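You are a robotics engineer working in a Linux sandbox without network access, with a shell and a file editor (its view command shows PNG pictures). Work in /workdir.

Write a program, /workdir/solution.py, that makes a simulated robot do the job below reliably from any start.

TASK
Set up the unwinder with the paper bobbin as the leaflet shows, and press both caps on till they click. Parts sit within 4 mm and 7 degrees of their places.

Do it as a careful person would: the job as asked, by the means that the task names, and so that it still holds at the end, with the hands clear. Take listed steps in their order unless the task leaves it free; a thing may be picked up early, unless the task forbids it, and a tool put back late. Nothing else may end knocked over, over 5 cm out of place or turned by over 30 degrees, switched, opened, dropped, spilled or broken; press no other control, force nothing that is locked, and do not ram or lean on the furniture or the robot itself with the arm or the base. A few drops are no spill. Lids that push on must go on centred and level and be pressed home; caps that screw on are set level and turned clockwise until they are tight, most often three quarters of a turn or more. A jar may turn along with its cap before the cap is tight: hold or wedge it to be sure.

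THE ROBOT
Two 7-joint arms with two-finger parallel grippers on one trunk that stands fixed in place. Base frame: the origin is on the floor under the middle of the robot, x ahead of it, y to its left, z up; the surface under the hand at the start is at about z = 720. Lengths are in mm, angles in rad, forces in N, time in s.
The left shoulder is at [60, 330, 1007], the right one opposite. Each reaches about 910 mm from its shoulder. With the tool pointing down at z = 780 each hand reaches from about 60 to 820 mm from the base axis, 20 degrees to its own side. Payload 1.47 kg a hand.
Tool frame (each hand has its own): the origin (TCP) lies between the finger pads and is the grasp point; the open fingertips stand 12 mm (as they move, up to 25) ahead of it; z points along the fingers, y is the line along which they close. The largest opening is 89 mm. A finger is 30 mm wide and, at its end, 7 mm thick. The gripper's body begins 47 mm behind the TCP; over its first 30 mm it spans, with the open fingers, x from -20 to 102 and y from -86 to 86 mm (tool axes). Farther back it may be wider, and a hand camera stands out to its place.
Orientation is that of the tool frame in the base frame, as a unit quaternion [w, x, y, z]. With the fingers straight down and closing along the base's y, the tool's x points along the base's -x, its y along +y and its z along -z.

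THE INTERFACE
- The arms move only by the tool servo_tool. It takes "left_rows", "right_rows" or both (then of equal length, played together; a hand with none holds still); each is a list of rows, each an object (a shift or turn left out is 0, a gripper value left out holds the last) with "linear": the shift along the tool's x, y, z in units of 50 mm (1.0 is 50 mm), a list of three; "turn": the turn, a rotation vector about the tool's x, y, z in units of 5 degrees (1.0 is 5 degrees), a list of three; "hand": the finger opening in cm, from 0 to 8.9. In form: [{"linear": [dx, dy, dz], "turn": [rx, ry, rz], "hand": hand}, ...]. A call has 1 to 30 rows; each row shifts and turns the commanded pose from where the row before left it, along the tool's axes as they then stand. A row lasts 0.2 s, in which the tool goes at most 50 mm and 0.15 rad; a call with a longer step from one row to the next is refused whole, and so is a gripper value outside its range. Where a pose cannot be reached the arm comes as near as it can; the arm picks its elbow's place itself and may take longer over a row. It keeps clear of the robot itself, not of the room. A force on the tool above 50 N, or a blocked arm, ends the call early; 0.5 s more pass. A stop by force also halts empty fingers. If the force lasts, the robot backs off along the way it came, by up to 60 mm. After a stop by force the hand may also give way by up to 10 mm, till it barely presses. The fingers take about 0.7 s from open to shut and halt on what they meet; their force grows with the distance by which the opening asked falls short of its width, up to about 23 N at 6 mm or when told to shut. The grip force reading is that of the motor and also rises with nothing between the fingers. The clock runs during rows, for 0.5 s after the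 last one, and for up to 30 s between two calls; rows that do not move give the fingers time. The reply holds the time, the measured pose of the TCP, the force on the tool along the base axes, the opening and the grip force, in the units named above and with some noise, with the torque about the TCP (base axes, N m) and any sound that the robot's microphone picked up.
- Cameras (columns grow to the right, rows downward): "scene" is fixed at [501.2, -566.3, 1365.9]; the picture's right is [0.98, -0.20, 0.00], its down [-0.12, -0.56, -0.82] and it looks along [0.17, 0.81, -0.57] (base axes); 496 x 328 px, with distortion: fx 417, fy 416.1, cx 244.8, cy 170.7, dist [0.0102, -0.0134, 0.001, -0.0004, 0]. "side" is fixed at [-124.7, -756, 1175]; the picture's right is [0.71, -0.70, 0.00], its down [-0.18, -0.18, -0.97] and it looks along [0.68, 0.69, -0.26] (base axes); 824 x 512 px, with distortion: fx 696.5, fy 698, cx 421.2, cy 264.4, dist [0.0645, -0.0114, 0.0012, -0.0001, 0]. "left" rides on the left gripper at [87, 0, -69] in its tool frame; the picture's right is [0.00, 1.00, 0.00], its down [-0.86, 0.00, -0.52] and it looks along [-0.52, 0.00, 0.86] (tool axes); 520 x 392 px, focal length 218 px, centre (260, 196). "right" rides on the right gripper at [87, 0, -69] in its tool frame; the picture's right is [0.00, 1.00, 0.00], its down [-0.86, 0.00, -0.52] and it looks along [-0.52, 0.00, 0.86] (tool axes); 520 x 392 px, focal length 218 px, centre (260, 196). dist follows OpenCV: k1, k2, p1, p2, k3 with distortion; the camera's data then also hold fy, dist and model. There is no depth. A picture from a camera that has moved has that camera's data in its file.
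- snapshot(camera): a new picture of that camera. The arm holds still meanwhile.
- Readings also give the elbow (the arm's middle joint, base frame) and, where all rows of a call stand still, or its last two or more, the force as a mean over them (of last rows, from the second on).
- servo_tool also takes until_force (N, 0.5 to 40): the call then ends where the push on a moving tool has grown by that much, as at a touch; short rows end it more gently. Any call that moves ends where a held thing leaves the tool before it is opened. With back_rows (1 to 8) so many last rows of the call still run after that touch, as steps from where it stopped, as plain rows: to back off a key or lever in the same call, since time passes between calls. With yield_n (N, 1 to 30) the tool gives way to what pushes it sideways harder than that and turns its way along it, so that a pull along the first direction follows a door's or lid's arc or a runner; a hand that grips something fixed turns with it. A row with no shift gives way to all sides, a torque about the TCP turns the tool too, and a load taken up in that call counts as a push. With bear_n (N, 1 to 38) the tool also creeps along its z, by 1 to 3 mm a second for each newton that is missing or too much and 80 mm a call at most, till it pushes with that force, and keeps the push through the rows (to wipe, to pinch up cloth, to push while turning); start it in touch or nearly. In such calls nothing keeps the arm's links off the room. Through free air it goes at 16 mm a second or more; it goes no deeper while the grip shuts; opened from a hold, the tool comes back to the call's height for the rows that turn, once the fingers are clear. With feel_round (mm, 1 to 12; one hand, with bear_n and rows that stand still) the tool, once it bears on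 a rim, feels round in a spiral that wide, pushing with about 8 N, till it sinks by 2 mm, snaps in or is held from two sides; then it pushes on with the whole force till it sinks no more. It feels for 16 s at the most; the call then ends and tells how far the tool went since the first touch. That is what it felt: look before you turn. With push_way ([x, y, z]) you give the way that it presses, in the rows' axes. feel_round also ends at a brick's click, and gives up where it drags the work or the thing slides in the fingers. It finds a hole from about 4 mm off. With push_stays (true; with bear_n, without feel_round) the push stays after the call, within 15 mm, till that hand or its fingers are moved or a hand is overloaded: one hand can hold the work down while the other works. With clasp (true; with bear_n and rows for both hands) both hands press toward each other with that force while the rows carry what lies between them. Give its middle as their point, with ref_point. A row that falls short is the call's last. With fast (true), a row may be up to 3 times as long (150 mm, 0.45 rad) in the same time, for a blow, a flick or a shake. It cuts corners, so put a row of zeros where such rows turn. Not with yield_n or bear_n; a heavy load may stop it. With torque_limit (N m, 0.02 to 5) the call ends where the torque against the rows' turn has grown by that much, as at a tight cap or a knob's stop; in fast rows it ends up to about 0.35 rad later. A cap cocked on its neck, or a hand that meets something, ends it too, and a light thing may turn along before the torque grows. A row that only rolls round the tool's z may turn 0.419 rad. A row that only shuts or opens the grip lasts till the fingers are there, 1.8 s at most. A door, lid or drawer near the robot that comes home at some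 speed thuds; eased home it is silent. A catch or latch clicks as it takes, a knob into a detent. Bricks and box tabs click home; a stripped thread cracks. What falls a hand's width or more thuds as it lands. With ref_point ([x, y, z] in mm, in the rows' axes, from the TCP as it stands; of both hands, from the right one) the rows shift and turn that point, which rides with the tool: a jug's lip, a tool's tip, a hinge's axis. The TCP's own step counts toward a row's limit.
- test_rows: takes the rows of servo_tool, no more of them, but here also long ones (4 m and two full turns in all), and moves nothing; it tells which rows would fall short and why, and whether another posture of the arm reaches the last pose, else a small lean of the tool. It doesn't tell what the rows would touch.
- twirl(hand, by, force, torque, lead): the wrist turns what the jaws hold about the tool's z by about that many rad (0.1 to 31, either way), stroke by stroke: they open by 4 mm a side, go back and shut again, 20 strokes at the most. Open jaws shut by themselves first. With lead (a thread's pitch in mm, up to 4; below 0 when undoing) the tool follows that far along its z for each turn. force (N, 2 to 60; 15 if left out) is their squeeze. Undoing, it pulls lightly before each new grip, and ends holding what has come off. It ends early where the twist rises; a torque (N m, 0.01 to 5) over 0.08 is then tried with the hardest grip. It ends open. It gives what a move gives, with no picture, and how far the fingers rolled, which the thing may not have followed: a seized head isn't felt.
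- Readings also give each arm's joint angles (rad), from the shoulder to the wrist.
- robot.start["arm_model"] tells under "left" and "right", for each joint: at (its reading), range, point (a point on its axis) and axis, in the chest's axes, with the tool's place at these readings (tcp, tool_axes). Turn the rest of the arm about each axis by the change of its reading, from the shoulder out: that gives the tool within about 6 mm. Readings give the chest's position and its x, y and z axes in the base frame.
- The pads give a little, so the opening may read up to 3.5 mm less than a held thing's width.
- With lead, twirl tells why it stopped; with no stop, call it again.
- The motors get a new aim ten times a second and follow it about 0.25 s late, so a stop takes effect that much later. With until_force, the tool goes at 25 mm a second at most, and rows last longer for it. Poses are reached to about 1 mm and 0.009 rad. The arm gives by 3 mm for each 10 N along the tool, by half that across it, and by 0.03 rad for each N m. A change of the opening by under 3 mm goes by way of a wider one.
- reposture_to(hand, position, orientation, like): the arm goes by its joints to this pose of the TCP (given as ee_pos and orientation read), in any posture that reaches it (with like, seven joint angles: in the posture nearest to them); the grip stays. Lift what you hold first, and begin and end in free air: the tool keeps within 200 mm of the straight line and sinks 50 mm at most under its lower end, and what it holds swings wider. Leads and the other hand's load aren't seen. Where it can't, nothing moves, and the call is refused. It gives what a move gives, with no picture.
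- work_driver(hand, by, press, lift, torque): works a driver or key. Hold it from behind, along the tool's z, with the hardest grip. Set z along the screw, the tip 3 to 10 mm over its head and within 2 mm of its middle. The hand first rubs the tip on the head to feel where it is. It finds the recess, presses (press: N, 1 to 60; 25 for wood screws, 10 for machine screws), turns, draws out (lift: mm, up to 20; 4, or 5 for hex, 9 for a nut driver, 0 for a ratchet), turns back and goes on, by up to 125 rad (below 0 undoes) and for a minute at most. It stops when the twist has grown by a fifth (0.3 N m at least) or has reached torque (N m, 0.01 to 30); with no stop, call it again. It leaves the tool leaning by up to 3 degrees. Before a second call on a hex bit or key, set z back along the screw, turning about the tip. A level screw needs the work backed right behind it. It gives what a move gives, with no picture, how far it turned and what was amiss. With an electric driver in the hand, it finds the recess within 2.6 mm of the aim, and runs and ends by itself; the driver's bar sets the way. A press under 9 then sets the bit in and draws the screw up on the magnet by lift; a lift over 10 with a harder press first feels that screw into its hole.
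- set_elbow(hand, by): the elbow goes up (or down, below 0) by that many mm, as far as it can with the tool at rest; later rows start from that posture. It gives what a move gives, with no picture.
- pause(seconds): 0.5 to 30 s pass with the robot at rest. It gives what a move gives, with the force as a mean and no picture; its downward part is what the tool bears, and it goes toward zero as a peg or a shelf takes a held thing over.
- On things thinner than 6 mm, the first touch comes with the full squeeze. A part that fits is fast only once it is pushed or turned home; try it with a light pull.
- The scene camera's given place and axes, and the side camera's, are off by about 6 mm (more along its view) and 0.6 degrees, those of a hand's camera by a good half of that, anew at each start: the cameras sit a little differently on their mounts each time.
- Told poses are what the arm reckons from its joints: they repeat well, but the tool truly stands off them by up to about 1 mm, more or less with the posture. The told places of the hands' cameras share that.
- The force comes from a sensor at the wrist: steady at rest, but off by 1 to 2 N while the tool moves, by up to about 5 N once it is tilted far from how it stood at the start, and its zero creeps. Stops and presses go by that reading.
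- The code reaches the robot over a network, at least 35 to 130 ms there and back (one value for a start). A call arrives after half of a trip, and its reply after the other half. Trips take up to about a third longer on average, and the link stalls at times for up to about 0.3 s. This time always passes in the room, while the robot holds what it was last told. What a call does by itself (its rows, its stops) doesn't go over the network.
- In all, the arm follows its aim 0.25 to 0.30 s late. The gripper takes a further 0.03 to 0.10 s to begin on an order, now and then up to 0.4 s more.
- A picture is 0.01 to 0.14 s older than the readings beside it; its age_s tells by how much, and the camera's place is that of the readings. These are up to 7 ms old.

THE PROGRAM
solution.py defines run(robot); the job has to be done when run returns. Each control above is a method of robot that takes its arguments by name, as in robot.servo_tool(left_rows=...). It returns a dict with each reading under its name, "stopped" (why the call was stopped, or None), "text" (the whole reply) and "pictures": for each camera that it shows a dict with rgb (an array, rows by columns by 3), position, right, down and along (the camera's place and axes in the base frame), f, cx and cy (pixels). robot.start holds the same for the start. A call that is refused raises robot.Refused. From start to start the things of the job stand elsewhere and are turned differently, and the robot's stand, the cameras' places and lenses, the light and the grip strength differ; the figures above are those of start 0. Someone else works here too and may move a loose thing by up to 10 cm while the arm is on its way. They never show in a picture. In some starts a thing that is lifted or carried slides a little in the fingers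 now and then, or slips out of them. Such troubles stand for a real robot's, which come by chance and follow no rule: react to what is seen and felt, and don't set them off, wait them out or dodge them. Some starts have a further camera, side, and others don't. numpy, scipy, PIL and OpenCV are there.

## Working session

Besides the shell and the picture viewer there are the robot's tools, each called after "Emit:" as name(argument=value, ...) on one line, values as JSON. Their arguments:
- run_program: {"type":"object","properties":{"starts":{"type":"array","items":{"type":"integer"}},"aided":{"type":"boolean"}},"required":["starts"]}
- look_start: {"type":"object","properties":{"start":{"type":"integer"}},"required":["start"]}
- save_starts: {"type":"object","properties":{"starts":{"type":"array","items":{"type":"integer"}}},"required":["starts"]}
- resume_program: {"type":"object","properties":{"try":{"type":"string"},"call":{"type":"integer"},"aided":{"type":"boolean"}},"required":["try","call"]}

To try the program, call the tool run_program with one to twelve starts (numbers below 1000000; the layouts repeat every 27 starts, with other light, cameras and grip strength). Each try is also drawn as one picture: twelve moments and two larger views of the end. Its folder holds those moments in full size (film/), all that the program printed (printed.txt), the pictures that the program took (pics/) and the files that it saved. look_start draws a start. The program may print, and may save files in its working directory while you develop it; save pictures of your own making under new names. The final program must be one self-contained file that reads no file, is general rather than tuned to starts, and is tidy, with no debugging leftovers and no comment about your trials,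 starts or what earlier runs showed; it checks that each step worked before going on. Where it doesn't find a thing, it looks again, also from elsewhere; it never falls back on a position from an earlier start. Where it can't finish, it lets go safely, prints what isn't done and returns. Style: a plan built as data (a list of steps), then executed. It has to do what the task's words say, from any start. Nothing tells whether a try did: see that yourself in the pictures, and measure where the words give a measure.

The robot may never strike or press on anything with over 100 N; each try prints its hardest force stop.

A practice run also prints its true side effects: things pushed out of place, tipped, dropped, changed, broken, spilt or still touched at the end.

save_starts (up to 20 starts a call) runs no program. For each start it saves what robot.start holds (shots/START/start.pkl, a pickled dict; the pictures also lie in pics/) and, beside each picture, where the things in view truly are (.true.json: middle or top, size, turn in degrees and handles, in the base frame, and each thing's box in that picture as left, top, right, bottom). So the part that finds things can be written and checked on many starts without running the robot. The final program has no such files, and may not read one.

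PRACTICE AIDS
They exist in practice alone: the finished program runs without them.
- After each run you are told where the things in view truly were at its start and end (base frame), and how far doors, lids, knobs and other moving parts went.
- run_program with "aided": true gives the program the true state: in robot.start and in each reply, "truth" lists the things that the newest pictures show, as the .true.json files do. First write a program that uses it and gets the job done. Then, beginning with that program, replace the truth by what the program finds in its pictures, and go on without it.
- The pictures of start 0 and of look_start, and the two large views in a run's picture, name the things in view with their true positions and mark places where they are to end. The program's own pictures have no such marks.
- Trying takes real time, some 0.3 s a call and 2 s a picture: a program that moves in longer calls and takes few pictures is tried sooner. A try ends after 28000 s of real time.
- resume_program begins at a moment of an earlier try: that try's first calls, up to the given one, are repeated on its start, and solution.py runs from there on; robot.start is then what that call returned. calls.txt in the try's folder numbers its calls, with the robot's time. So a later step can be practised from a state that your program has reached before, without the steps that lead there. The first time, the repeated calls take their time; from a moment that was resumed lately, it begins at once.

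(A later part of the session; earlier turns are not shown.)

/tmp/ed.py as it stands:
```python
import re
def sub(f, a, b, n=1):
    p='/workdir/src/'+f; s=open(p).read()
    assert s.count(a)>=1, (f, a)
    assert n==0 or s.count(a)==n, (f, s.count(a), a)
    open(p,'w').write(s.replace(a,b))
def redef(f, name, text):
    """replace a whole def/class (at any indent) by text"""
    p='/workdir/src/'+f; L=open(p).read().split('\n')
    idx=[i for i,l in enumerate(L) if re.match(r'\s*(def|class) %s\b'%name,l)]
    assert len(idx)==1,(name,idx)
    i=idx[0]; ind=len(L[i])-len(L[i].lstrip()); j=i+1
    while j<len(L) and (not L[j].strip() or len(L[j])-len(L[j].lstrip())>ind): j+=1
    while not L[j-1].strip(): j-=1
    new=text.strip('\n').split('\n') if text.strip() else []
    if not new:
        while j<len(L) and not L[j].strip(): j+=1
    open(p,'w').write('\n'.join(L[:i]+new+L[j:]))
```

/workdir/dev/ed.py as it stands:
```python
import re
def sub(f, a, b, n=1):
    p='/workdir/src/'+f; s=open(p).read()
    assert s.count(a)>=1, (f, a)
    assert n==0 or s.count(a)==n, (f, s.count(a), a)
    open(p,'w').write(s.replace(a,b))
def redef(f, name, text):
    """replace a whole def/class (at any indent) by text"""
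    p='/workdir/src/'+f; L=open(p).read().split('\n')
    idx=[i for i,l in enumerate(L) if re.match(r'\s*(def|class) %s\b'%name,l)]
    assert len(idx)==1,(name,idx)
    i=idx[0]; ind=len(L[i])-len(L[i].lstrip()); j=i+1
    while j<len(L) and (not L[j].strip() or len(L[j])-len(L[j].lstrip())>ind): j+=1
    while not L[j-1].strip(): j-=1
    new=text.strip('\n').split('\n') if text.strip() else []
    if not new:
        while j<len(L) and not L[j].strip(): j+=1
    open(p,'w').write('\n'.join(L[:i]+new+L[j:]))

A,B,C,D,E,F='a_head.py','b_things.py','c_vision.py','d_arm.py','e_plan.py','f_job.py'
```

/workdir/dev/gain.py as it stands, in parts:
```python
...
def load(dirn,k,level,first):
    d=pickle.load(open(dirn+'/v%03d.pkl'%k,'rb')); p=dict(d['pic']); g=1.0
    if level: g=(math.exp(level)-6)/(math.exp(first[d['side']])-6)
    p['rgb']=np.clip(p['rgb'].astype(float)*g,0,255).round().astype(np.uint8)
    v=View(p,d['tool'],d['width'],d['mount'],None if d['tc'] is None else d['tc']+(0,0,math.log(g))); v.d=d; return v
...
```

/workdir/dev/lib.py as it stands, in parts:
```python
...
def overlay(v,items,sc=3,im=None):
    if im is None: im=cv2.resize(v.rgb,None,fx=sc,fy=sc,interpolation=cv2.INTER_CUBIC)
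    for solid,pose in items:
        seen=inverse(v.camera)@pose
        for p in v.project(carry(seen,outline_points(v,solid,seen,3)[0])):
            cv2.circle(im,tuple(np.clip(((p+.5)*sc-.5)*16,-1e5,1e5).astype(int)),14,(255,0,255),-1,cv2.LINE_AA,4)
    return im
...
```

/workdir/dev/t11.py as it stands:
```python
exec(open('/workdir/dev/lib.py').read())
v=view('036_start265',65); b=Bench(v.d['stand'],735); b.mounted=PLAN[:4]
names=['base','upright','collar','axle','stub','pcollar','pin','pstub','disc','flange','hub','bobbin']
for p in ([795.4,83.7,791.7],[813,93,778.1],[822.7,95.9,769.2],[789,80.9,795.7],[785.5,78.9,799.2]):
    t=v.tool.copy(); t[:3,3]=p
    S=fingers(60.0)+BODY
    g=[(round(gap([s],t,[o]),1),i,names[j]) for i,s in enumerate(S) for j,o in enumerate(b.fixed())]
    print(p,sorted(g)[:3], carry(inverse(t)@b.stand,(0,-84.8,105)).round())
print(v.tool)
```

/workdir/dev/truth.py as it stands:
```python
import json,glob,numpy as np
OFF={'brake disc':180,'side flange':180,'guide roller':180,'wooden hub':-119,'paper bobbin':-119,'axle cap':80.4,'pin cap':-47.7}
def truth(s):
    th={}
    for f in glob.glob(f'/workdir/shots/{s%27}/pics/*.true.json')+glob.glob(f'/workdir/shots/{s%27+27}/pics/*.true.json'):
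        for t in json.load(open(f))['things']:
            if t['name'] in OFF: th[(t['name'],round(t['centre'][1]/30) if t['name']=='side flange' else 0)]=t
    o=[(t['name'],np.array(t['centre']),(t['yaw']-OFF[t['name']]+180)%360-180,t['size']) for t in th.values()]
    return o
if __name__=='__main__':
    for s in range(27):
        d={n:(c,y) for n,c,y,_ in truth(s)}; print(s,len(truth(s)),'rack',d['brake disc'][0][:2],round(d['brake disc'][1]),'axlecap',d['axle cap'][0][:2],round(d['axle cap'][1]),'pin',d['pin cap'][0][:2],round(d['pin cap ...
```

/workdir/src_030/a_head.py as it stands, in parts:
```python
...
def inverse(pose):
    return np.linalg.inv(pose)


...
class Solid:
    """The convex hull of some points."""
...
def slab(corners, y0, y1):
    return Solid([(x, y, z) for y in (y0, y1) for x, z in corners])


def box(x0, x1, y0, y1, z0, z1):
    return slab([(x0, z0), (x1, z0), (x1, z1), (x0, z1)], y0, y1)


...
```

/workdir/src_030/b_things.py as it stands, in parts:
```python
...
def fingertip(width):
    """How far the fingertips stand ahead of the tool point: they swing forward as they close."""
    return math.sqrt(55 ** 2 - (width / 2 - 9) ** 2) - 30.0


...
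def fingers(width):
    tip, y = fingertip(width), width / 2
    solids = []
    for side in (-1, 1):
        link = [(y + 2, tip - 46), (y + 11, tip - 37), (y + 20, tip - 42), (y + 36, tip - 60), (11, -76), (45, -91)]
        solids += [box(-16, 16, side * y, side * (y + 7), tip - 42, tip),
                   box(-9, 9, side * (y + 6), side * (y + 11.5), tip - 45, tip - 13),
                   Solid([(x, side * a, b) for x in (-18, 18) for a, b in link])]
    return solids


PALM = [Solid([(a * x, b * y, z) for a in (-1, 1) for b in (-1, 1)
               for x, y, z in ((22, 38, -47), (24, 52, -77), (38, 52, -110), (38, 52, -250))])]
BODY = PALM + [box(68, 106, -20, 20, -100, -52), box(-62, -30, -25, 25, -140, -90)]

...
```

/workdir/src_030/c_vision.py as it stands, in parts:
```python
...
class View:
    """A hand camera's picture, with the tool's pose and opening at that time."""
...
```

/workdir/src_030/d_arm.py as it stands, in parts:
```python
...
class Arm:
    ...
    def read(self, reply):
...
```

Emit:
run_program(starts=[265], aided=true)

```text
start 265: the program ran to its end; ended at 50 s after 36 calls; force stops 0; side effects: none; picture: runs/037_start265/film.png
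truly, at the start (base frame, mm): brake disc middle [650.0, 365.0, 752.0], turned 177.0 degrees; side flange middle [747.0, 396.0, 787.0], turned 177.0 degrees; wooden hub middle [664.0, 6.0, 746.0], turned -116.0 degrees; paper bobbin middle [794.0, 6.0, 777.0], turned -116.0 degrees; side flange middle [743.0, 326.0, 787.0], turned 177.0 degrees; guide roller middle [595.0, 368.0, 740.0], turned 177.0 degrees; axle cap middle [722.0, -73.0, 742.0], turned 84.0 degrees; pin cap middle [657.0, -75.0, 738.0], turned -45.0 degrees
truly, at the end (base frame, mm): brake disc middle [650.0, 365.0, 752.0], turned 177.0 degrees; side flange middle [747.0, 396.0, 787.0], turned 177.0 degrees; wooden hub middle [664.0, 6.0, 746.0], turned -116.0 degrees; paper bobbin middle [794.0, 6.0, 777.0], turned -116.0 degrees; side flange middle [743.0, 326.0, 787.0], turned 177.0 degrees; guide roller middle [595.0, 368.0, 740.0], turned 177.0 degrees; axle cap middle [722.0, -73.0, 742.0], turned 84.0 degrees; pin cap middle [657.0, -75.0, 738.0], turned -45.0 degrees; bobbin cradle middle [740.0, -26.0, 730.0], turned -88.0 degrees; orange packet middle [655.0, -400.0, 728.0], turned -6.0 degrees; flange rack middle [695.0, 363.0, 739.0], turned -93.0 degrees; brown mailer left inner wall middle [645.0, -528.0, 721.0], turned to 0.0 degrees (shut 90.0, open 0.0); brown mailer left front ear middle [566.0, -597.0, 721.0], turned to -0.0 degrees (shut 90.0, open 0.0)
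truly, parts that move: brown mailer left inner wall turns from 90 (shut) to 0 (open) degrees: 0 at the start, 0 to 0 on the way, 0 at the end; brown mailer left front ear turns from 90 (shut) to 0 (open) degrees: -0 at the start, -0 to -0 on the way, -0 at the end
```

```bash
cd /workdir && grep "stand right" runs/036_start265/log.txt; cat > dev/hand.py <<'EOF'
exec(open('/workdir/dev/lib.py').read())
D=pickle.load(open(sorted(glob.glob('/workdir/runs/037*'))[0]+'/hand.pkl','rb'))
mount=[d for d in (pickle.load(open(f,'rb')) for f in sorted(glob.glob('/workdir/runs/036_start265/v*.pkl'))) if d['side']=='right'][-1]['mount']
ims=[]
for k in map(int,sys.argv[1:]):
    d=D[k]; v=View(d['pic'],d['right'],89.0,mount); v.rgb=np.clip(255*(d['pic']['rgb'][...,:3]/255)**0.6,0,255).astype(np.uint8)
    im=overlay(v,[(s,d['left']) for s in fingers(d['w'])+BODY],3)
    ims.append(im[330:830,480:1080] if k in(0,1,2,3,5) else im[100:1100,180:1380][::2,::2])
    print(k,d['w'])
while len(ims)%2: ims.append(0*ims[0])
Image.fromarray(np.vstack([np.hstack(ims[i:i+2]) for i in range(0,len(ims),2)])).save('/workdir/m1.png')
EOF
python3 dev/hand.py 0 1 2 3
```

```text
  37.5 stand right [705.1 206.1 720.7   0.1] [-4.8  1.1 -2.1] 0.95
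0 88.8
1 60.0
2 29.9
3 0.0
```

View /workdir/m1.png

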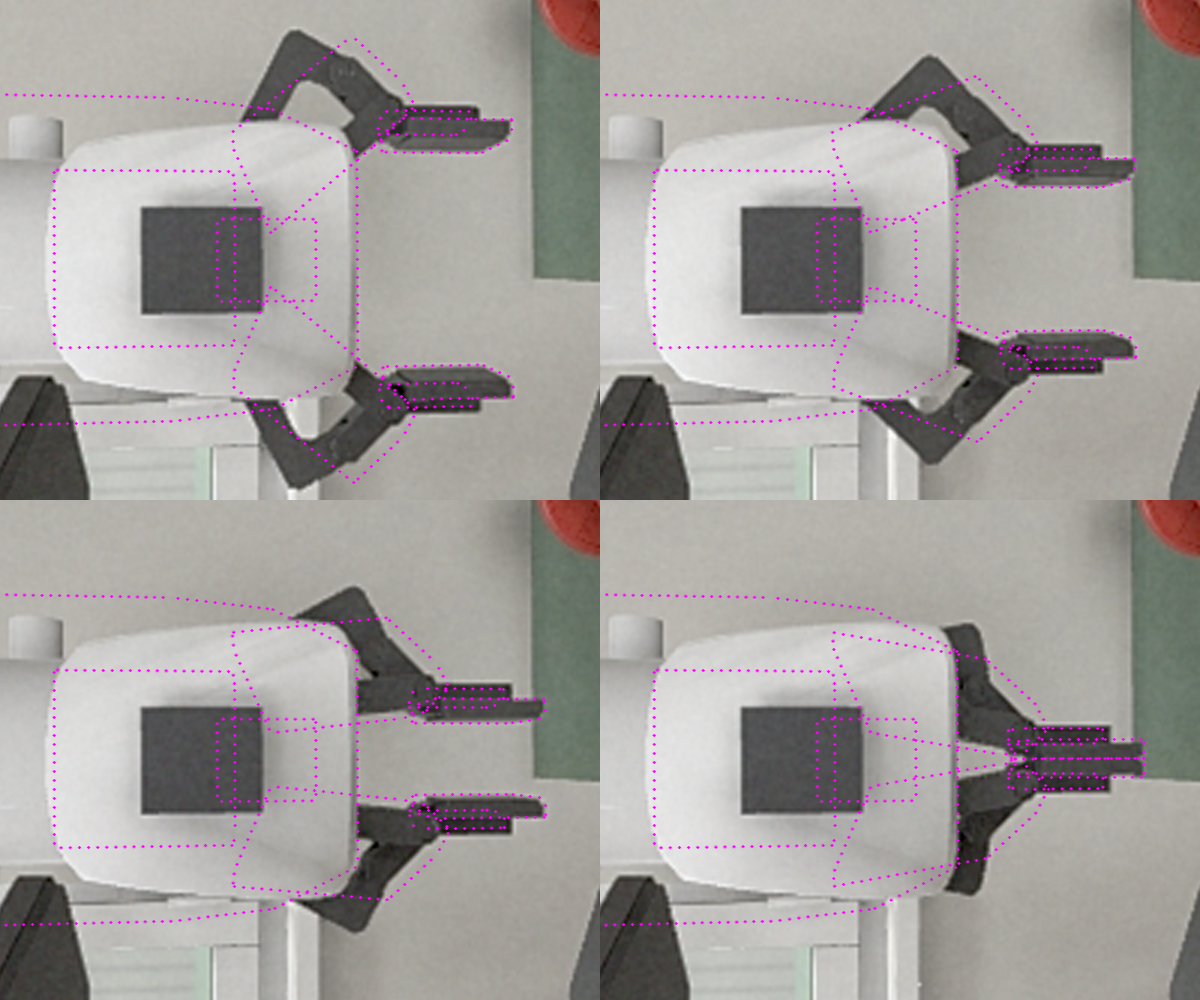

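```bash
cd /workdir && cat >> dev/hand.py <<'EOF'
def back(k,px,axis=0,at=-6,far=False):
    d=D[k]; v=View(d['pic'],d['right'],89.0,mount); c=inverse(d['left'])@v.camera
    p=(np.array(px)*2+(180,100) if far else np.array(px)+(480,330)); p=(p+.5)/3-.5
    ray=c[:3,:3]@np.r_[(p-v.centre)/v.focal,1]; return (c[:3,3]+ray*(at-c[axis,3])/ray[axis]).round(1)
for k,pts in ((0,[(288,35),(296,30),(243,121),(352,62),(405,100),(297,489)]),(1,[(324,59),(334,58),(262,121),(375,97),(428,146),(333,465)]),(2,[(347,88),(358,89),(290,118),(398,142),(440,184),(355,432)]),(3,[(362,123),(376,128),(390,175),(435,224),(370,395)])):
    print(D[k]['w'],round(fingertip(D[k]['w']),1),[tuple(back(k,p)[1:].tolist()) for p in pts])
EOF
python3 dev/hand.py 4 5 6
```

```text
4 60.0
5 60.0
6 60.0
88.8 12.1 [(84.2, -70.0), (86.1, -67.0), (51.5, -87.0), (74.5, -45.8), (60.4, -25.4), (-86.3, -67.3)]
60.0 20.8 [(75.4, -56.5), (75.9, -52.6), (51.6, -79.9), (61.4, -37.0), (42.9, -16.5), (-77.7, -53.7)]
29.9 24.7 [(64.6, -47.7), (64.3, -43.5), (52.9, -69.4), (44.3, -28.2), (28.4, -11.9), (-65.5, -45.3)]
0.0 24.3 [(51.4, -42.0), (49.6, -36.7), (31.7, -31.4), (13.1, -14.0), (-51.7, -39.5)]
```

View /workdir/m1.png

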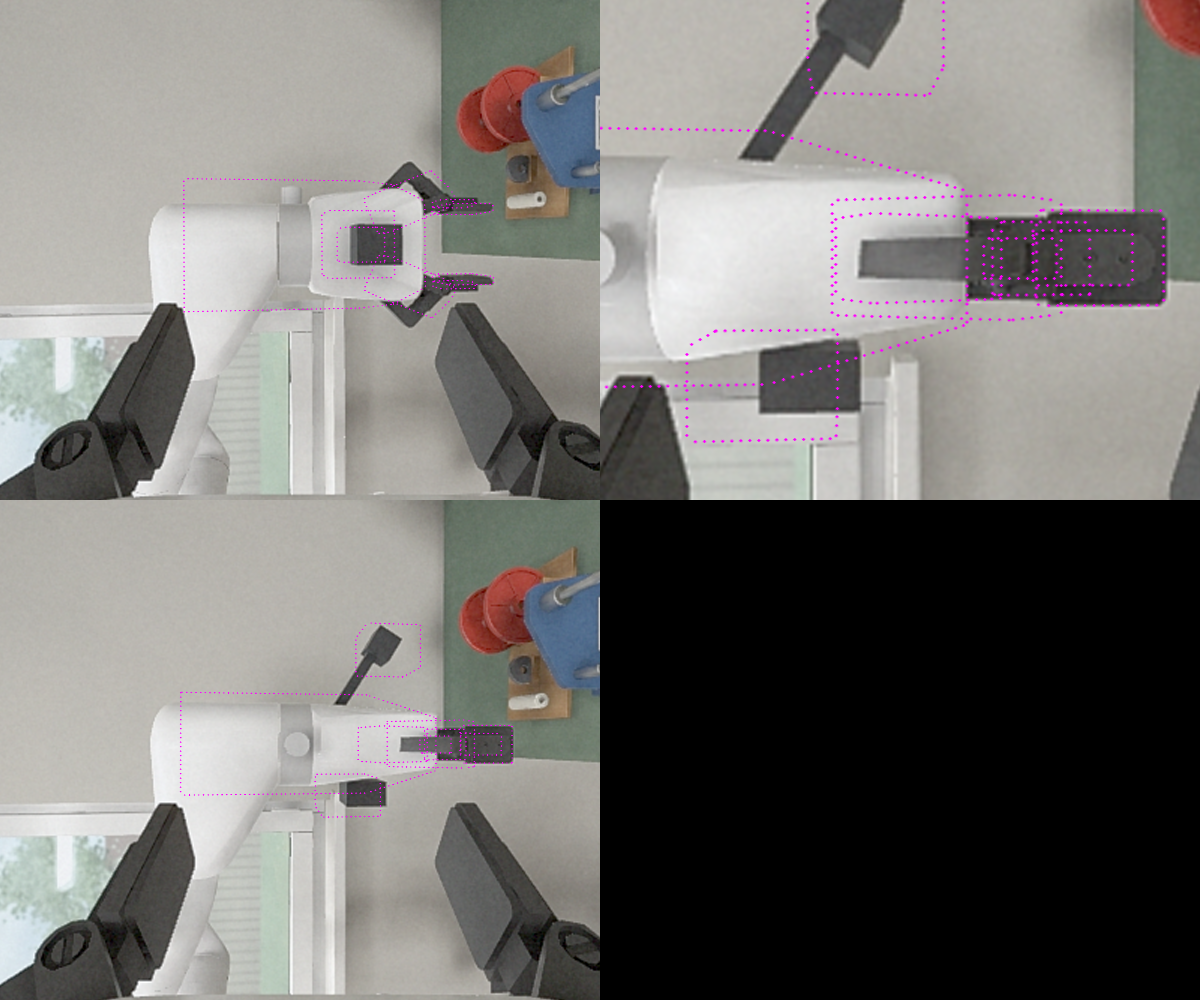

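```bash
cd /workdir && cat >> dev/hand.py <<'EOF'
sg=np.sign((inverse(D[5]['left'])@View(D[5]['pic'],D[5]['right'],89.0,mount).camera)[1,3])
print('block',[back(5,p,1,16*sg) for p in ((160,412),(259,412),(258,340))],'front',[back(0,p,0,-51) for p in ((141,207),(263,313))])
print('stalk',[back(5,p,1,5*sg) for p in ((140,160),(172,160),(218,35),(243,45))])
print('cam',[back(6,p,1,12*sg,True) for p in ((385,127),(401,138),(385,165),(365,150))])
print('palm',[back(5,p,1,45*sg) for p in ((366,190),(345,176),(70,160),(366,315),(70,358))], [back(0,p,0,-24) for p in ((352,150),(335,130),(300,121),(200,122),(80,145))])
print('link',[back(5,p,1,76*sg) for p in ((365,236),(365,281))],[back(5,p,1,45*sg) for p in ((380,219),(380,299))])
EOF
python3 dev/hand.py 4 5 | tail -6; head -30 dev/t2.py
```

```text
0.0 24.3 [(51.4, -42.0), (49.6, -36.7), (31.7, -31.4), (13.1, -14.0), (-51.7, -39.5)]
block [array([ -54.6,   16. , -116.7]), array([-55.3,  16. , -81.8]), array([-29.5,  16. , -82.1])] front [array([ -51. ,   15.5, -117.6]), array([-51. , -16.8, -81. ])]
stalk [array([  36.1,    5. , -125.4]), array([  36.2,    5. , -113.8]), array([ 83.1,   5. , -96.8]), array([ 79.7,   5. , -87.5])]
cam [array([105.5,  12. , -80.9]), array([ 96. ,  12. , -66.1]), array([ 71.1,  12. , -80.9]), array([ 84.2,  12. , -99.4])]
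palm [array([ 21.4,  45. , -48.5]), array([ 25.8,  45. , -55.2]), array([  29.8,   45. , -140.3]), array([-18.4,  45. , -48.5]), array([ -30.9,   45. , -140.3])] [array([-24. ,  38. , -48.9]), array([-24. ,  44.9, -54.9]), array([-24. ,  47.9, -67.2]), array([ -24. ,   47.1, -101.7]), array([ -24. ,   38.7, -142.1])]
link [array([  5.6,  76. , -54.6]), array([ -6.5,  76. , -54.6])] [array([ 12.2,  45. , -43.9]), array([-13.3,  45. , -43.9])]
exec(open('/workdir/dev/lib.py').read())
import json,types
from multiprocessing import Pool
stands=json.load(open('/workdir/dev/stands.json'))
d=pickle.load(open('/workdir/shots/0/start.pkl','rb'))
def log_reply(*a): pass
R=types.SimpleNamespace(start=d); arms=[Arm(R,h) for h in('left','right')]
def job(s):
    y=round((stands[str(s)][1]-6)/50)*50+5.7
    B=Bench(standing(705,y,720,0),y+483); B.loose=[Loose(PARTS[n],standing(c[0],c[1],TRAY+PARTS[n].radius,(yaw+90)%180-90)) for n,c,yaw,_ in truth(s)]
    B.loose.sort(key=lambda t:-t.pose[1,3])
    arms[0].linkage.wall=B.wall; out=[]; t=time.time()
    for st in PLAN:
        th=[x for x in B.loose if x.part is st.part][-1]
        w=B.direct(arms,st,th)
        if w is None: out.append('NONE             ')
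        else:
            b=bearing(w.tool)
            out.append('%s%3d,%3d,%4d/%2d %.1f'%(w.arm.side[0],*b,w.roll,min(B.pick_play(w),B.put_play(w,st,B.lying(th)))))
        B.loose.remove(th); B.mounted.append(st)
    return ' '.join(['%2d'%s,'%3d'%y,'|'.join(out),str(round(time.time()-t,1))])
with Pool(2) as P:
    for l in P.map(job,list(map(int,sys.argv[1:])) or range(27)): print(l)
```

```bash
cd /workdir && OMP_NUM_THREADS=1 python3 dev/t2.py > /tmp/before.txt; python3 - <<'EOF'
exec(open('/workdir/dev/ed.py').read())
sub(B,"""    solids = []
    for side in (-1, 1):
        link = [(y + 2, tip - 46), (y + 11, tip - 37), (y + 20, tip - 42), (y + 36, tip - 60), (11, -76), (45, -91)]
        solids += [box(-16, 16, side * y, side * (y + 7), tip - 42, tip),
                   box(-9, 9, side * (y + 6), side * (y + 11.5), tip - 45, tip - 13),
                   Solid([(x, side * a, b) for x in (-18, 18) for a, b in link])]
""","""    link = [(y + 2, tip - 46), (y + 11, tip - 37), (y + 20, tip - 42), (y + 36, tip - 60), (11, -76), (45, -91)]
    knuckle = [(y + 31, tip - 57), *((52 + 0.8 * y, tip - 0.36 * y - back) for back in (61, 67)), (47, -90)]
    solids = []
    for side in (-1, 1):
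        solids += [box(-16, 16, side * y, side * (y + 7), tip - 42, tip),
                   box(-9, 9, side * (y + 6), side * (y + 11.5), tip - 45, tip - 13),
                   Solid([(x, side * a, b) for x in (-18, 18) for a, b in link]),
                   Solid([(x, side * a, b) for x in (-7, 7) for a, b in knuckle])]
""")
sub(B,"BODY = PALM + [box(68, 106, -20, 20, -100, -52), box(-62, -30, -25, 25, -140, -90)]",
"""BODY = PALM + [slab([(30, -130), (30, -110), (72, -70), (98, -60), (108, -82), (85, -102)], -18, 18),
               box(-57, -25, -19, 19, -120, -79)]""")
EOF
OMP_NUM_THREADS=1 python3 dev/t2.py > /tmp/after.txt; diff <(sed 's/ [0-9.]*$//' /tmp/before.txt) <(sed 's/ [0-9.]*$//' /tmp/after.txt); head -3 /tmp/after.txt; python3 dev/t11.py | head -5; python3 dev/hand.py 0 2 4 6 >/dev/null
```

```text
 0 155 l-12,-21, -29/25 1.0|l-12,-21, -29/25 1.0|NONE             |r  5,-24,  11/25 1.0|l-12,-21, -29/25 1.0|r  0,  0, -77/25 1.0|l  0,  0,-119/25 1.0|r  0,  0, -78/25 1.0 6.6
 1 155 l  3,-24,   7/25 1.0|l  3,-24,   7/25 1.0|r  0,  0, -82/35 1.0|r  3,-24,   7/25 1.0|l  3,-24,   7/25 1.0|r  0,  0, -82/25 1.0|l  0,  0, -82/25 1.0|r  0,  0, -82/25 1.0 2.2
 2 105 l -7,-13, -28/25 1.0|l-11,-22, -28/25 1.0|r  0,  0, -84/25 1.0|r  2,-24,   6/25 1.0|l-11,-22, -28/25 1.0|r  4,  0, -83/25 1.0|l  0,  0,-118/25 1.0|r  0,  0, -84/25 1.0 2.3
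[795.4, 83.7, 791.7] [(np.float64(4.6), 3, 'stub'), (np.float64(7.6), 3, 'axle'), (np.float64(10.4), 3, 'bobbin')] [ -8. -75. -71.]
[813, 93, 778.1] [(np.float64(1.1), 3, 'bobbin'), (np.float64(8.2), 2, 'bobbin'), (np.float64(16.7), 3, 'hub')] [ -8. -74. -95.]
[822.7, 95.9, 769.2] [(np.float64(0.3), 3, 'bobbin'), (np.float64(14.8), 2, 'bobbin'), (np.float64(22.5), 8, 'stub')] [  -7.  -76. -108.]
[789, 80.9, 795.7] [(np.float64(-0.9), 3, 'stub'), (np.float64(5.2), 3, 'axle'), (np.float64(10.9), 3, 'hub')] [ -7. -74. -63.]
[785.5, 78.9, 799.2] [(np.float64(-2.7), 3, 'stub'), (np.float64(5.6), 3, 'axle'), (np.float64(12.1), 2, 'stub')] [ -8. -75. -58.]
```

View /workdir/m1.png

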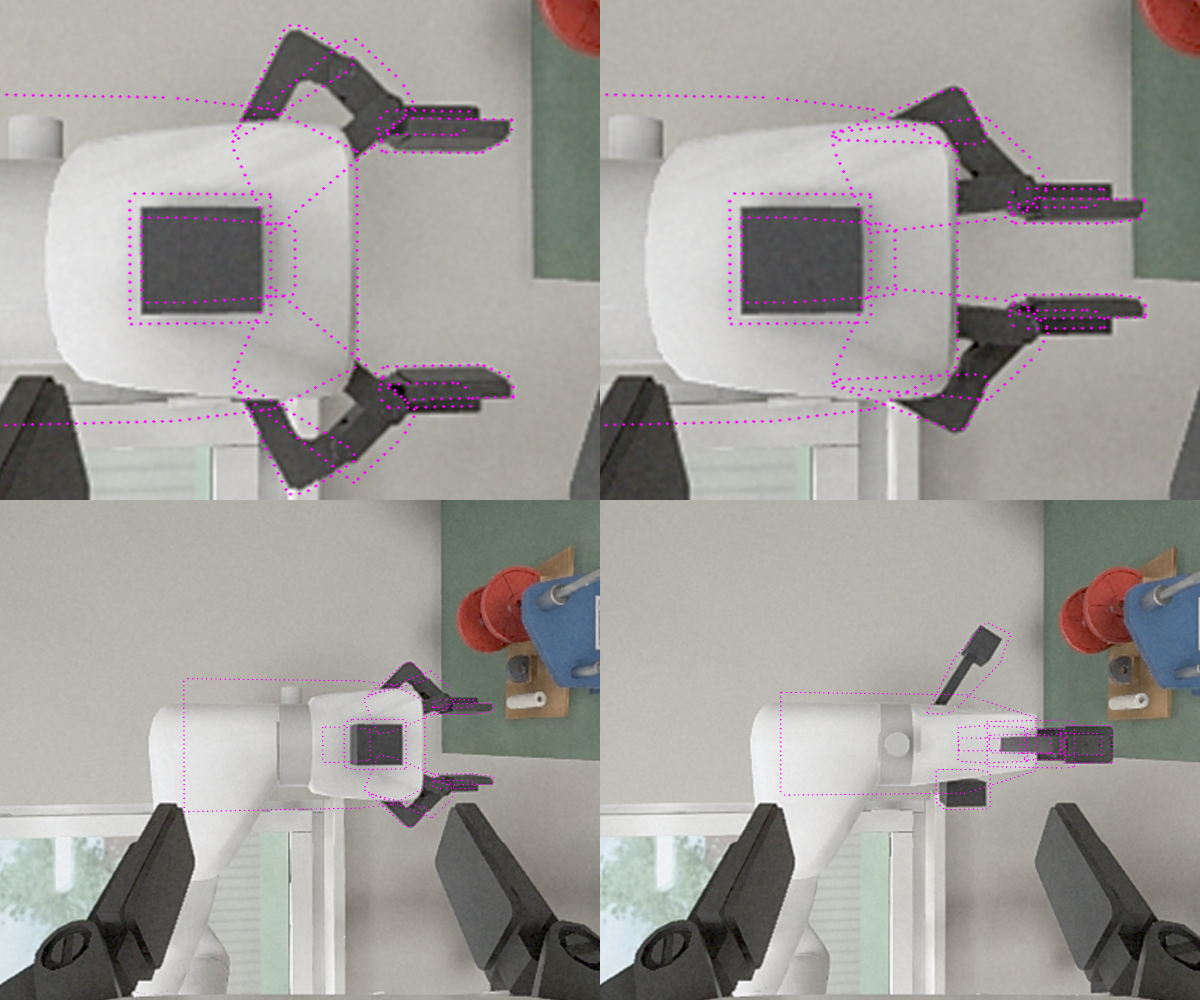

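```bash
cd /workdir && W=200 dev/lg 036_start260 | grep -v "cand\|enter\|slide\|seated\|stand \|spots" | awk '/DROP/{n++} n>=2' | head -50; W=170 dev/lg 036_start260 1022 1046 | grep -v view
```

```text
 426.0 DROP side flange 20 26
 433.1    . l [682.9  60.3 943.9] F [ 0.3 -1.   0.4] w 18.5  heard: thud
 433.1 TROUBLE dropped on purpose
 433.1 route 69.39 177.02
 481.9 examine side flange 4 [687.3  11.5 734.7  56.1  79.8] 0.72 true [-0.2  0.4 -0.5] 170 
 512.2 hover side flange right [ 28.4 -38.2  50.3] 0.0 [687.2  11.9 734.8  55.4  79.6] [-0.1  0.4  0.1] [-0.2 -0.   0.1] 0.69 true [-0.1  0.2 -0.1] [0 0 0] [ 33.7 -27.8   4.2] 0
 519.8 gripped 53.5 54.43 [ 0.1  0.1 -0. ]
 523.4 route 20.14 64.76
 530.3 in hand [ 0.3  0.  -0.1] [ 0.1  0.  -0.4] 0.68 true [ 0.8  0.1 -0.2]
 536.6 down [ 0.1 -0.4 -1.2] [-0.2  0.9  0.1]
 564.2 examine side flange 4 [ 721.7 -263.9  780.1   -0.5   -0. ] 0.78 true [ 0.3 -0.1 -0.1] 90 
 579.7 hover side flange right [ -0.2 -25.   -0.5] 25 [ 721.6 -263.9  779.8   -0.5   -0. ] [-0.1 -0.1 -0.3] [-0.  0. -0.] 0.83 true [ 0.4 -0.1  0.2] [0 0 0] [ 0.   0.  52.8] 25
 588.1 gripped 8.7 9 [ 0.1  0.2 -0.5]
 591.6 TROUBLE it is not between the fingers
 592.4    . r [ 698.5 -263.9  872.9] F [-0.4  0.2  1.2] w 0.0 stopped in row 2 (right hand): the held thing left the tool; the commanded pose is now the measured one 
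 614.7 examine side flange 4 [ 689.9 -219.3  743.  -167.6   71.6] 0.71 true [-0.3 -0.1  0.2] 161 
 635.4 hover side flange right [ 31.5 -39.8  14.7] 0.0 [ 689.9 -219.5  743.5 -167.1   72.4] [ 0.  -0.2  0.5] [0.6 0.  0.6] 0.71 true [-0.3 -0.6  0.1] [0 0 0] [ 33.7 -27.8   4.2] 0
 643.0 gripped 53.5 54.43 [ 0.1  0.3 -0. ]
 644.3    . r [ 675.9 -199.9  786.2] F [-0.6  0.5  1.1] w 52.1 stopped in row 4 (right hand): the held thing left the tool; the commanded pose is now the measured one 
 645.5 TROUBLE it slipped out of the fingers
 674.3 examine side flange 4 [ 689.7 -218.8  742.9 -168.    71.6] 0.71 true [-0.3  0.1 -0.2] 161 
 695.5 hover side flange right [-11.5 -30.6 -42.7] 0.0 [ 689.9 -219.   743.2 -169.    71.7] [ 0.2 -0.2  0.3] [ 0.  -0.  -0.3] 0.72 true [-0.1 -0.2 -0.1] [0 0 0] [ 33.7 -27.8   4.2] 0
 703.1 gripped 52.4 54.43 [ 0.   0.5 -0.1]
 706.6 route 7.34 52.76
 711.1 in hand [-1.5 -0.  -6.3] [24.   0.  -1.4] 0.03 true [ -3.1 113.4 -74.7]
 717.3 down [-0.  -0.1 -5. ] [-0.1  0.6  0.7]
 744.6 examine side flange 4 [ 691.6 -305.5  779.9   -0.8    0. ] 0.0 true [ -4.6  74.5 -48.9] 174 
 770.8 refused
 775.2 examine side flange 4 [ 688.1 -230.9  731.1 -166.2   83.6] 0.73 true [ 0.1 -0.1  0.1] 174 
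 798.9 hover side flange right [-21.1 -34.3 -37.9] 0.0 [ 687.8 -231.   731.1 -172.4   83.6] [-0.3 -0.1 -0. ] [0.7 0.  0.1] 0.72 true [ 0.  -0.1 -0.2] [0 0 0] [ 33.7 -27.8   4.2] 0
 806.6 gripped 52.4 54.43 [-0.4  0.4  0.2]
 810.1 route 7.63 52.76
 814.6 in hand [-0.7  0.  -8. ] [25.7  0.  -0.6] 0.03 true [ -1.3 132.6 -74.1]
 821.3 down [ 0.2 -0.2 -5.9] [-0.1  0.9  0.7]
 849.5 examine side flange 4 [ 698.4 -322.8  780.   -25.5   23.2] 0.0 true [-51.6  53.2 -73.8] 174 
 879.9 examine side flange 4 [ 688.7 -231.1  730.9 -166.2   83.7] 0.72 true [0.2 0.1 0.2] 174 
 900.8 hover side flange right [-37.6  -9.2 -76.2] 0.0 [ 688.6 -231.1  731.3 -169.9   82.8] [-0.1 -0.   0.4] [0. 0. 1.] 0.68 true [ 0.2 -0.3  0.3] [0 0 0] [ 33.7 -27.8   4.2] 0
 908.6 gripped 52.1 54.43 [ 0.2 -0.3  0.2]
 912.2 route 8.49 52.76
 916.2 in hand [-0.9 -0.  -6.8] [23.6  0.  -0.6] 0.03 true [ -0.4 132.9 -74.1]
 922.7 down [-0.  -0.1 -5.3] [-0.4  0.5  0.5]
 928.5 not arrived [-2.4  0.9  1.4] [-0.7 -0.1  0. ]
 931.5 not arrived [-4.8  1.   1.3] [-0.7 -0.1  0. ]
 947.7 refused
 952.0 examine side flange 4 [ 696.  -325.1  780.3  -30.2   24.9] 0.0 true [-48.8  50.3 -80.1] 174 
 984.8 examine side flange 4 [ 689.6 -231.3  731.2 -149.4   83.5] 0.72 true [-0.5 -0.2  0. ] 174 
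1009.5 hover side flange right [ 33.9 -31.8  38. ] 0.0 [ 689.9 -231.   731.7 -145.8   84.7] [0.3 0.2 0.4] [1.2 0.  0.3] 0.69 true [-0.1 -0.6 -0.1] [0 0 0] [ 33.7 -27.8   4.2] 0
1017.3 gripped 52.9 54.43 [ 0.3  0.  -0.8]
1020.9 route 7.02 52.76
1027.0 in hand [-1.5  0.  -7.3] [20.2 -0.   0.5] 0.03 true [ -1.9 132.1 -74.6]
1027.0    . r [ 724.9 -392.   809.2] F [-0.2  0.7  0.7] w 52.1  
1027.0 in hand [-1.5  0.  -7.3] [20.2 -0.   0.5] 0.03 true [ -1.9 132.1 -74.6]
1030.2    . r [ 725.1 -392.2  794.7] F [0.  0.7 0.6] w 52.1  
1033.1    . r [ 724.8 -392.4  779.1] F [-0.3  0.8  0.6] w 52.1  
1033.1 down [ 0.1 -0.3 -5.2] [-0.3  0.8  0.6]
1034.1    . r [ 724.8 -392.4  779.1] F [-0.4  0.8  0.6] w 58.0  
1035.5    . r [ 724.6 -404.1  778.9] F [-0.2  0.7  0.5] w 58.0  
1037.2    . r [ 724.  -435.1  810.6] F [0.  0.6 0. ] w 58.0  
1037.2 not arrived [ -1.   11.3 -10.3] [-0.1 -0.1  0.2]
1038.2    . r [ 723.4 -422.2  800.2] F [-0.3  0.8  0.7] w 58.0  
1038.2 TROUBLE the right arm did not get where it was sent
1041.0    . r [ 720.6 -449.4  828.5] F [-0.3  0.6  0.4] w 58.0  
1041.0 not arrived [-2.7  0.9 -0.2] [-0.1 -0.1  0. ]
1043.7    . r [ 689.3 -445.2  980. ] F [-0.4  0.4  0.3] w 58.0  
```

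```bash
cd /workdir && W=190 dev/lg 036_start260 | grep -v "cand\|enter\|slide\|seated\|stand \|spots\|route" | awk '$1>1045' | head -50; python3 - <<'EOF'
import pickle,glob,numpy as np
last=None
for f in sorted(glob.glob('/workdir/runs/036_start260/v*.pkl')):
    t=pickle.load(open(f,'rb'))['truth'] or []
    t=t['things'] if isinstance(t,dict) else t
    c=[np.round(x['centre']).tolist() for x in t if x['name']=='axle cap']
    if c and (last is None or np.linalg.norm(np.subtract(c[0],last))>4): last=c[0]; print(f[-7:-4],c[0],end='; ')
EOF
```

```text
1063.6 examine side flange 4 [ 695.9 -325.3  780.   -30.4   24.5] 0.0 true [-55.6  50.9 -75.1] 174 
1095.6 examine side flange 4 [ 689.6 -230.8  731.2 -147.5   83.7] 0.71 true [ 0.4 -0.1  0.2] 174 
1123.8 hover side flange right [49.8 -3.4 80.8] 0.0 [ 689.6 -231.1  731.3 -150.1   84.8] [-0.  -0.2  0.1] [-0.8 -0.   0.8] 0.63 true [ 0.4 -0.3 -0. ] [0 0 0] [ 33.7 -27.8   4.2] 0
1131.5 gripped 52.1 54.43 [-0.2  0.3 -0.8]
1142.5 in hand [-1.4  0.  -7.3] [24.8 -0.   0.1] 0.03 true [ -1.9 133.  -73.6]
1148.9 down [-0.2 -0.8 -4.7] [-0.4  0.8  0.5]
1156.8 not arrived [-2.5  1.1  0.1] [-0.6 -0.1  0. ]
1176.7 examine side flange 4 [ 698.6 -322.9  779.6  -26.4   23.2] 0.01 true [-47.   52.5 -77. ] 174 
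1208.9 examine side flange 4 [ 688.2 -230.7  731.  -165.9   83.7] 0.73 true [ 0.5  0.  -0.7] 174 
1234.1 hover side flange right [  8.  -43.5   1.6] 0.0 [ 688.4 -230.7  731.5 -165.6   84. ] [ 0.2 -0.1  0.5] [-0.  -0.   0.3] 0.69 true [ 0.4 -0.5 -0.5] [0 0 0] [-33.7 -27.8   4.2] 0
1241.8 gripped 52.1 54.43 [ 0.2  0.1 -0.4]
1250.6 in hand [ 1.4  0.  -8.7] [23.2 -0.   0.6] 0.03 true [ -2.  132.2 -76.3]
1256.7 down [-0.4 -0.5 -4.6] [-0.4  0.7  0.4]
1283.9 examine side flange 4 [ 698.  -324.6  777.9  -27.    21.8] 0.0 true [-51.8  54.8 -73.3] 175 
1316.3 examine side flange 4 [ 688.6 -232.7  729.7 -146.2   84.6] 0.72 true [ 0.4 -0.8 -0.6] 175 
1343.0 hover side flange right [-22.4 -33.1 -36.9] 0.0 [ 688.3 -232.6  729.4 -158.9   85.5] [-0.3  0.1 -0.3] [-0.3 -0.   1.4] 0.71 true [ 0.7 -0.4 -0.5] [0 0 0] [ 33.7 -27.8   4.2] 0
1350.8 gripped 52.4 54.43 [ 0.5  0.2 -0.4]
1359.3 in hand [-1.3  0.  -6. ] [23.4  0.  -0.5] 0.03 true [ -2.3 131.9 -75.7]
1365.8 down [ 0.3  0.3 -5. ] [-0.5  0.7  0.5]
1370.8 not arrived [-1.6  2.2  1.2] [-0.4  0.  -0. ]
1393.5 examine side flange 4 [ 702.7 -315.3  786.8  -14.6   17.4] 0.01 true [-35.6  56.3 -77.7] 175 
1426.5 examine side flange 4 [ 689.  -232.3  729.3 -145.1   85. ] 0.72 true [ 0.  -0.3 -0.3] 175 
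1459.6 hover side flange left [-28.  -41.8 -36. ] 0.0 [ 689.  -232.6  729.6 -149.8   85.1] [ 0.1 -0.3  0.3] [0.1 0.  0.4] 0.68 true [-0.  -0.6 -0.6] [0 0 0] [ 33.7 -26.9   7.6] 0
1467.4 gripped 52.4 54.43 [-0.4 -0.2 -0.4]
1476.2 in hand [ 1.7 -0.   0.4] [12.4 -0.  -0. ] 0.0 true [ 78.3 -61.8 -62.7]
1482.9 down [ 0.1  0.7 -6.8] [-0.3 -0.3 -0.5]
1511.5 examine side flange 4 [ 626.5  -27.9  780.6 -162.9   23.9] 0.17 true [ -1.7  40.8 -60.4] 175 
1548.5 examine side flange 4 [648.2 -85.8 742.3 121.9  85.6] 0.7 true [-0.2 -0.3  0.2] 175 
1568.6 hover side flange right [ -4.6 -48.2  -9.3] 0.0 [648.  -86.  742.3 117.2  85.5] [-0.1 -0.2 -0. ] [-0.3 -0.   0.3] 0.72 true [-0.1 -0.3  0. ] [0 0 0] [ 33.7 -27.8   4.2] 0
1576.8 gripped 52.9 54.43 [ 0.7 -0.2  0.1]
1580.0    . r [647.7 -52.6 812.4] F [-0.6  0.2  0.8] w 51.2 stopped in row 5 (right hand): the held thing left the tool; the commanded pose is now the measured one 
1581.2 TROUBLE it slipped out of the fingers
1583.0 in hand [2.9 0.  3.8] [-11.4   0.    0.2] 0.28 true [ 1.3 25.3  2.7]
1588.5 down [0.2 0.  1.5] [-1.1  0.5  0.6]
1621.3 examine side flange 4 [646.6 -84.1 742.2 121.8  85.5] 0.69 true [ 0.4 -0.3 -0. ] 175 
1643.5 hover side flange right [ 26.1 -42.1  31.8] 0.0 [647.  -83.8 742.3 117.2  85.7] [0.3 0.4 0.1] [-0.4  0.  -0.1] 0.69 true [-0.1 -0.3  0.2] [0 0 0] [ 33.7 -27.8   4.2] 0
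1650.9 gripped 52.4 54.43 [ 0.4  0.3 -0.2]
1660.6 in hand [ 0.5 -0.  -0.2] [-0.1 -0.  -0.5] 0.8 true [ 0.9  0.6 -0.1]
1666.8 down [ 0.1 -0.3 -2.2] [-0.3  0.8 -0.2]
1694.3 examine side flange 4 [ 676.9 -263.5  780.    -0.6    0. ] 0.85 true [0.1 0.5 0. ] 90 
1709.5 hover side flange right [ -0.3 -25.   -0.6] 25 [ 676.5 -263.5  779.9   -0.6   -0. ] [-0.4 -0.  -0.1] [-0. -0.  0.] 0.83 true [0.5 0.5 0.1] [0 0 0] [ 0.   0.  52.8] 25
1717.8 gripped 9.2 9 [ 0.6 -0.1 -0.3]
1721.3 in hand [0.5 0.2 0.1] [-0.   0.  -0.1] 0.85 true [ 0.6  0.1 -0.5]
1728.8 in hand [0.6 0.1 0.1] [-0.2  0.  -0.1] 0.87 true [-0.1  0.2 -0.4]
1751.1 push [-0.3 -0.7  1.3]
001 [683.0, -160.0, 742.0]; 074 [679.0, -155.0, 742.0]; 180 [1182.0, -554.0, 735.0]; 
```

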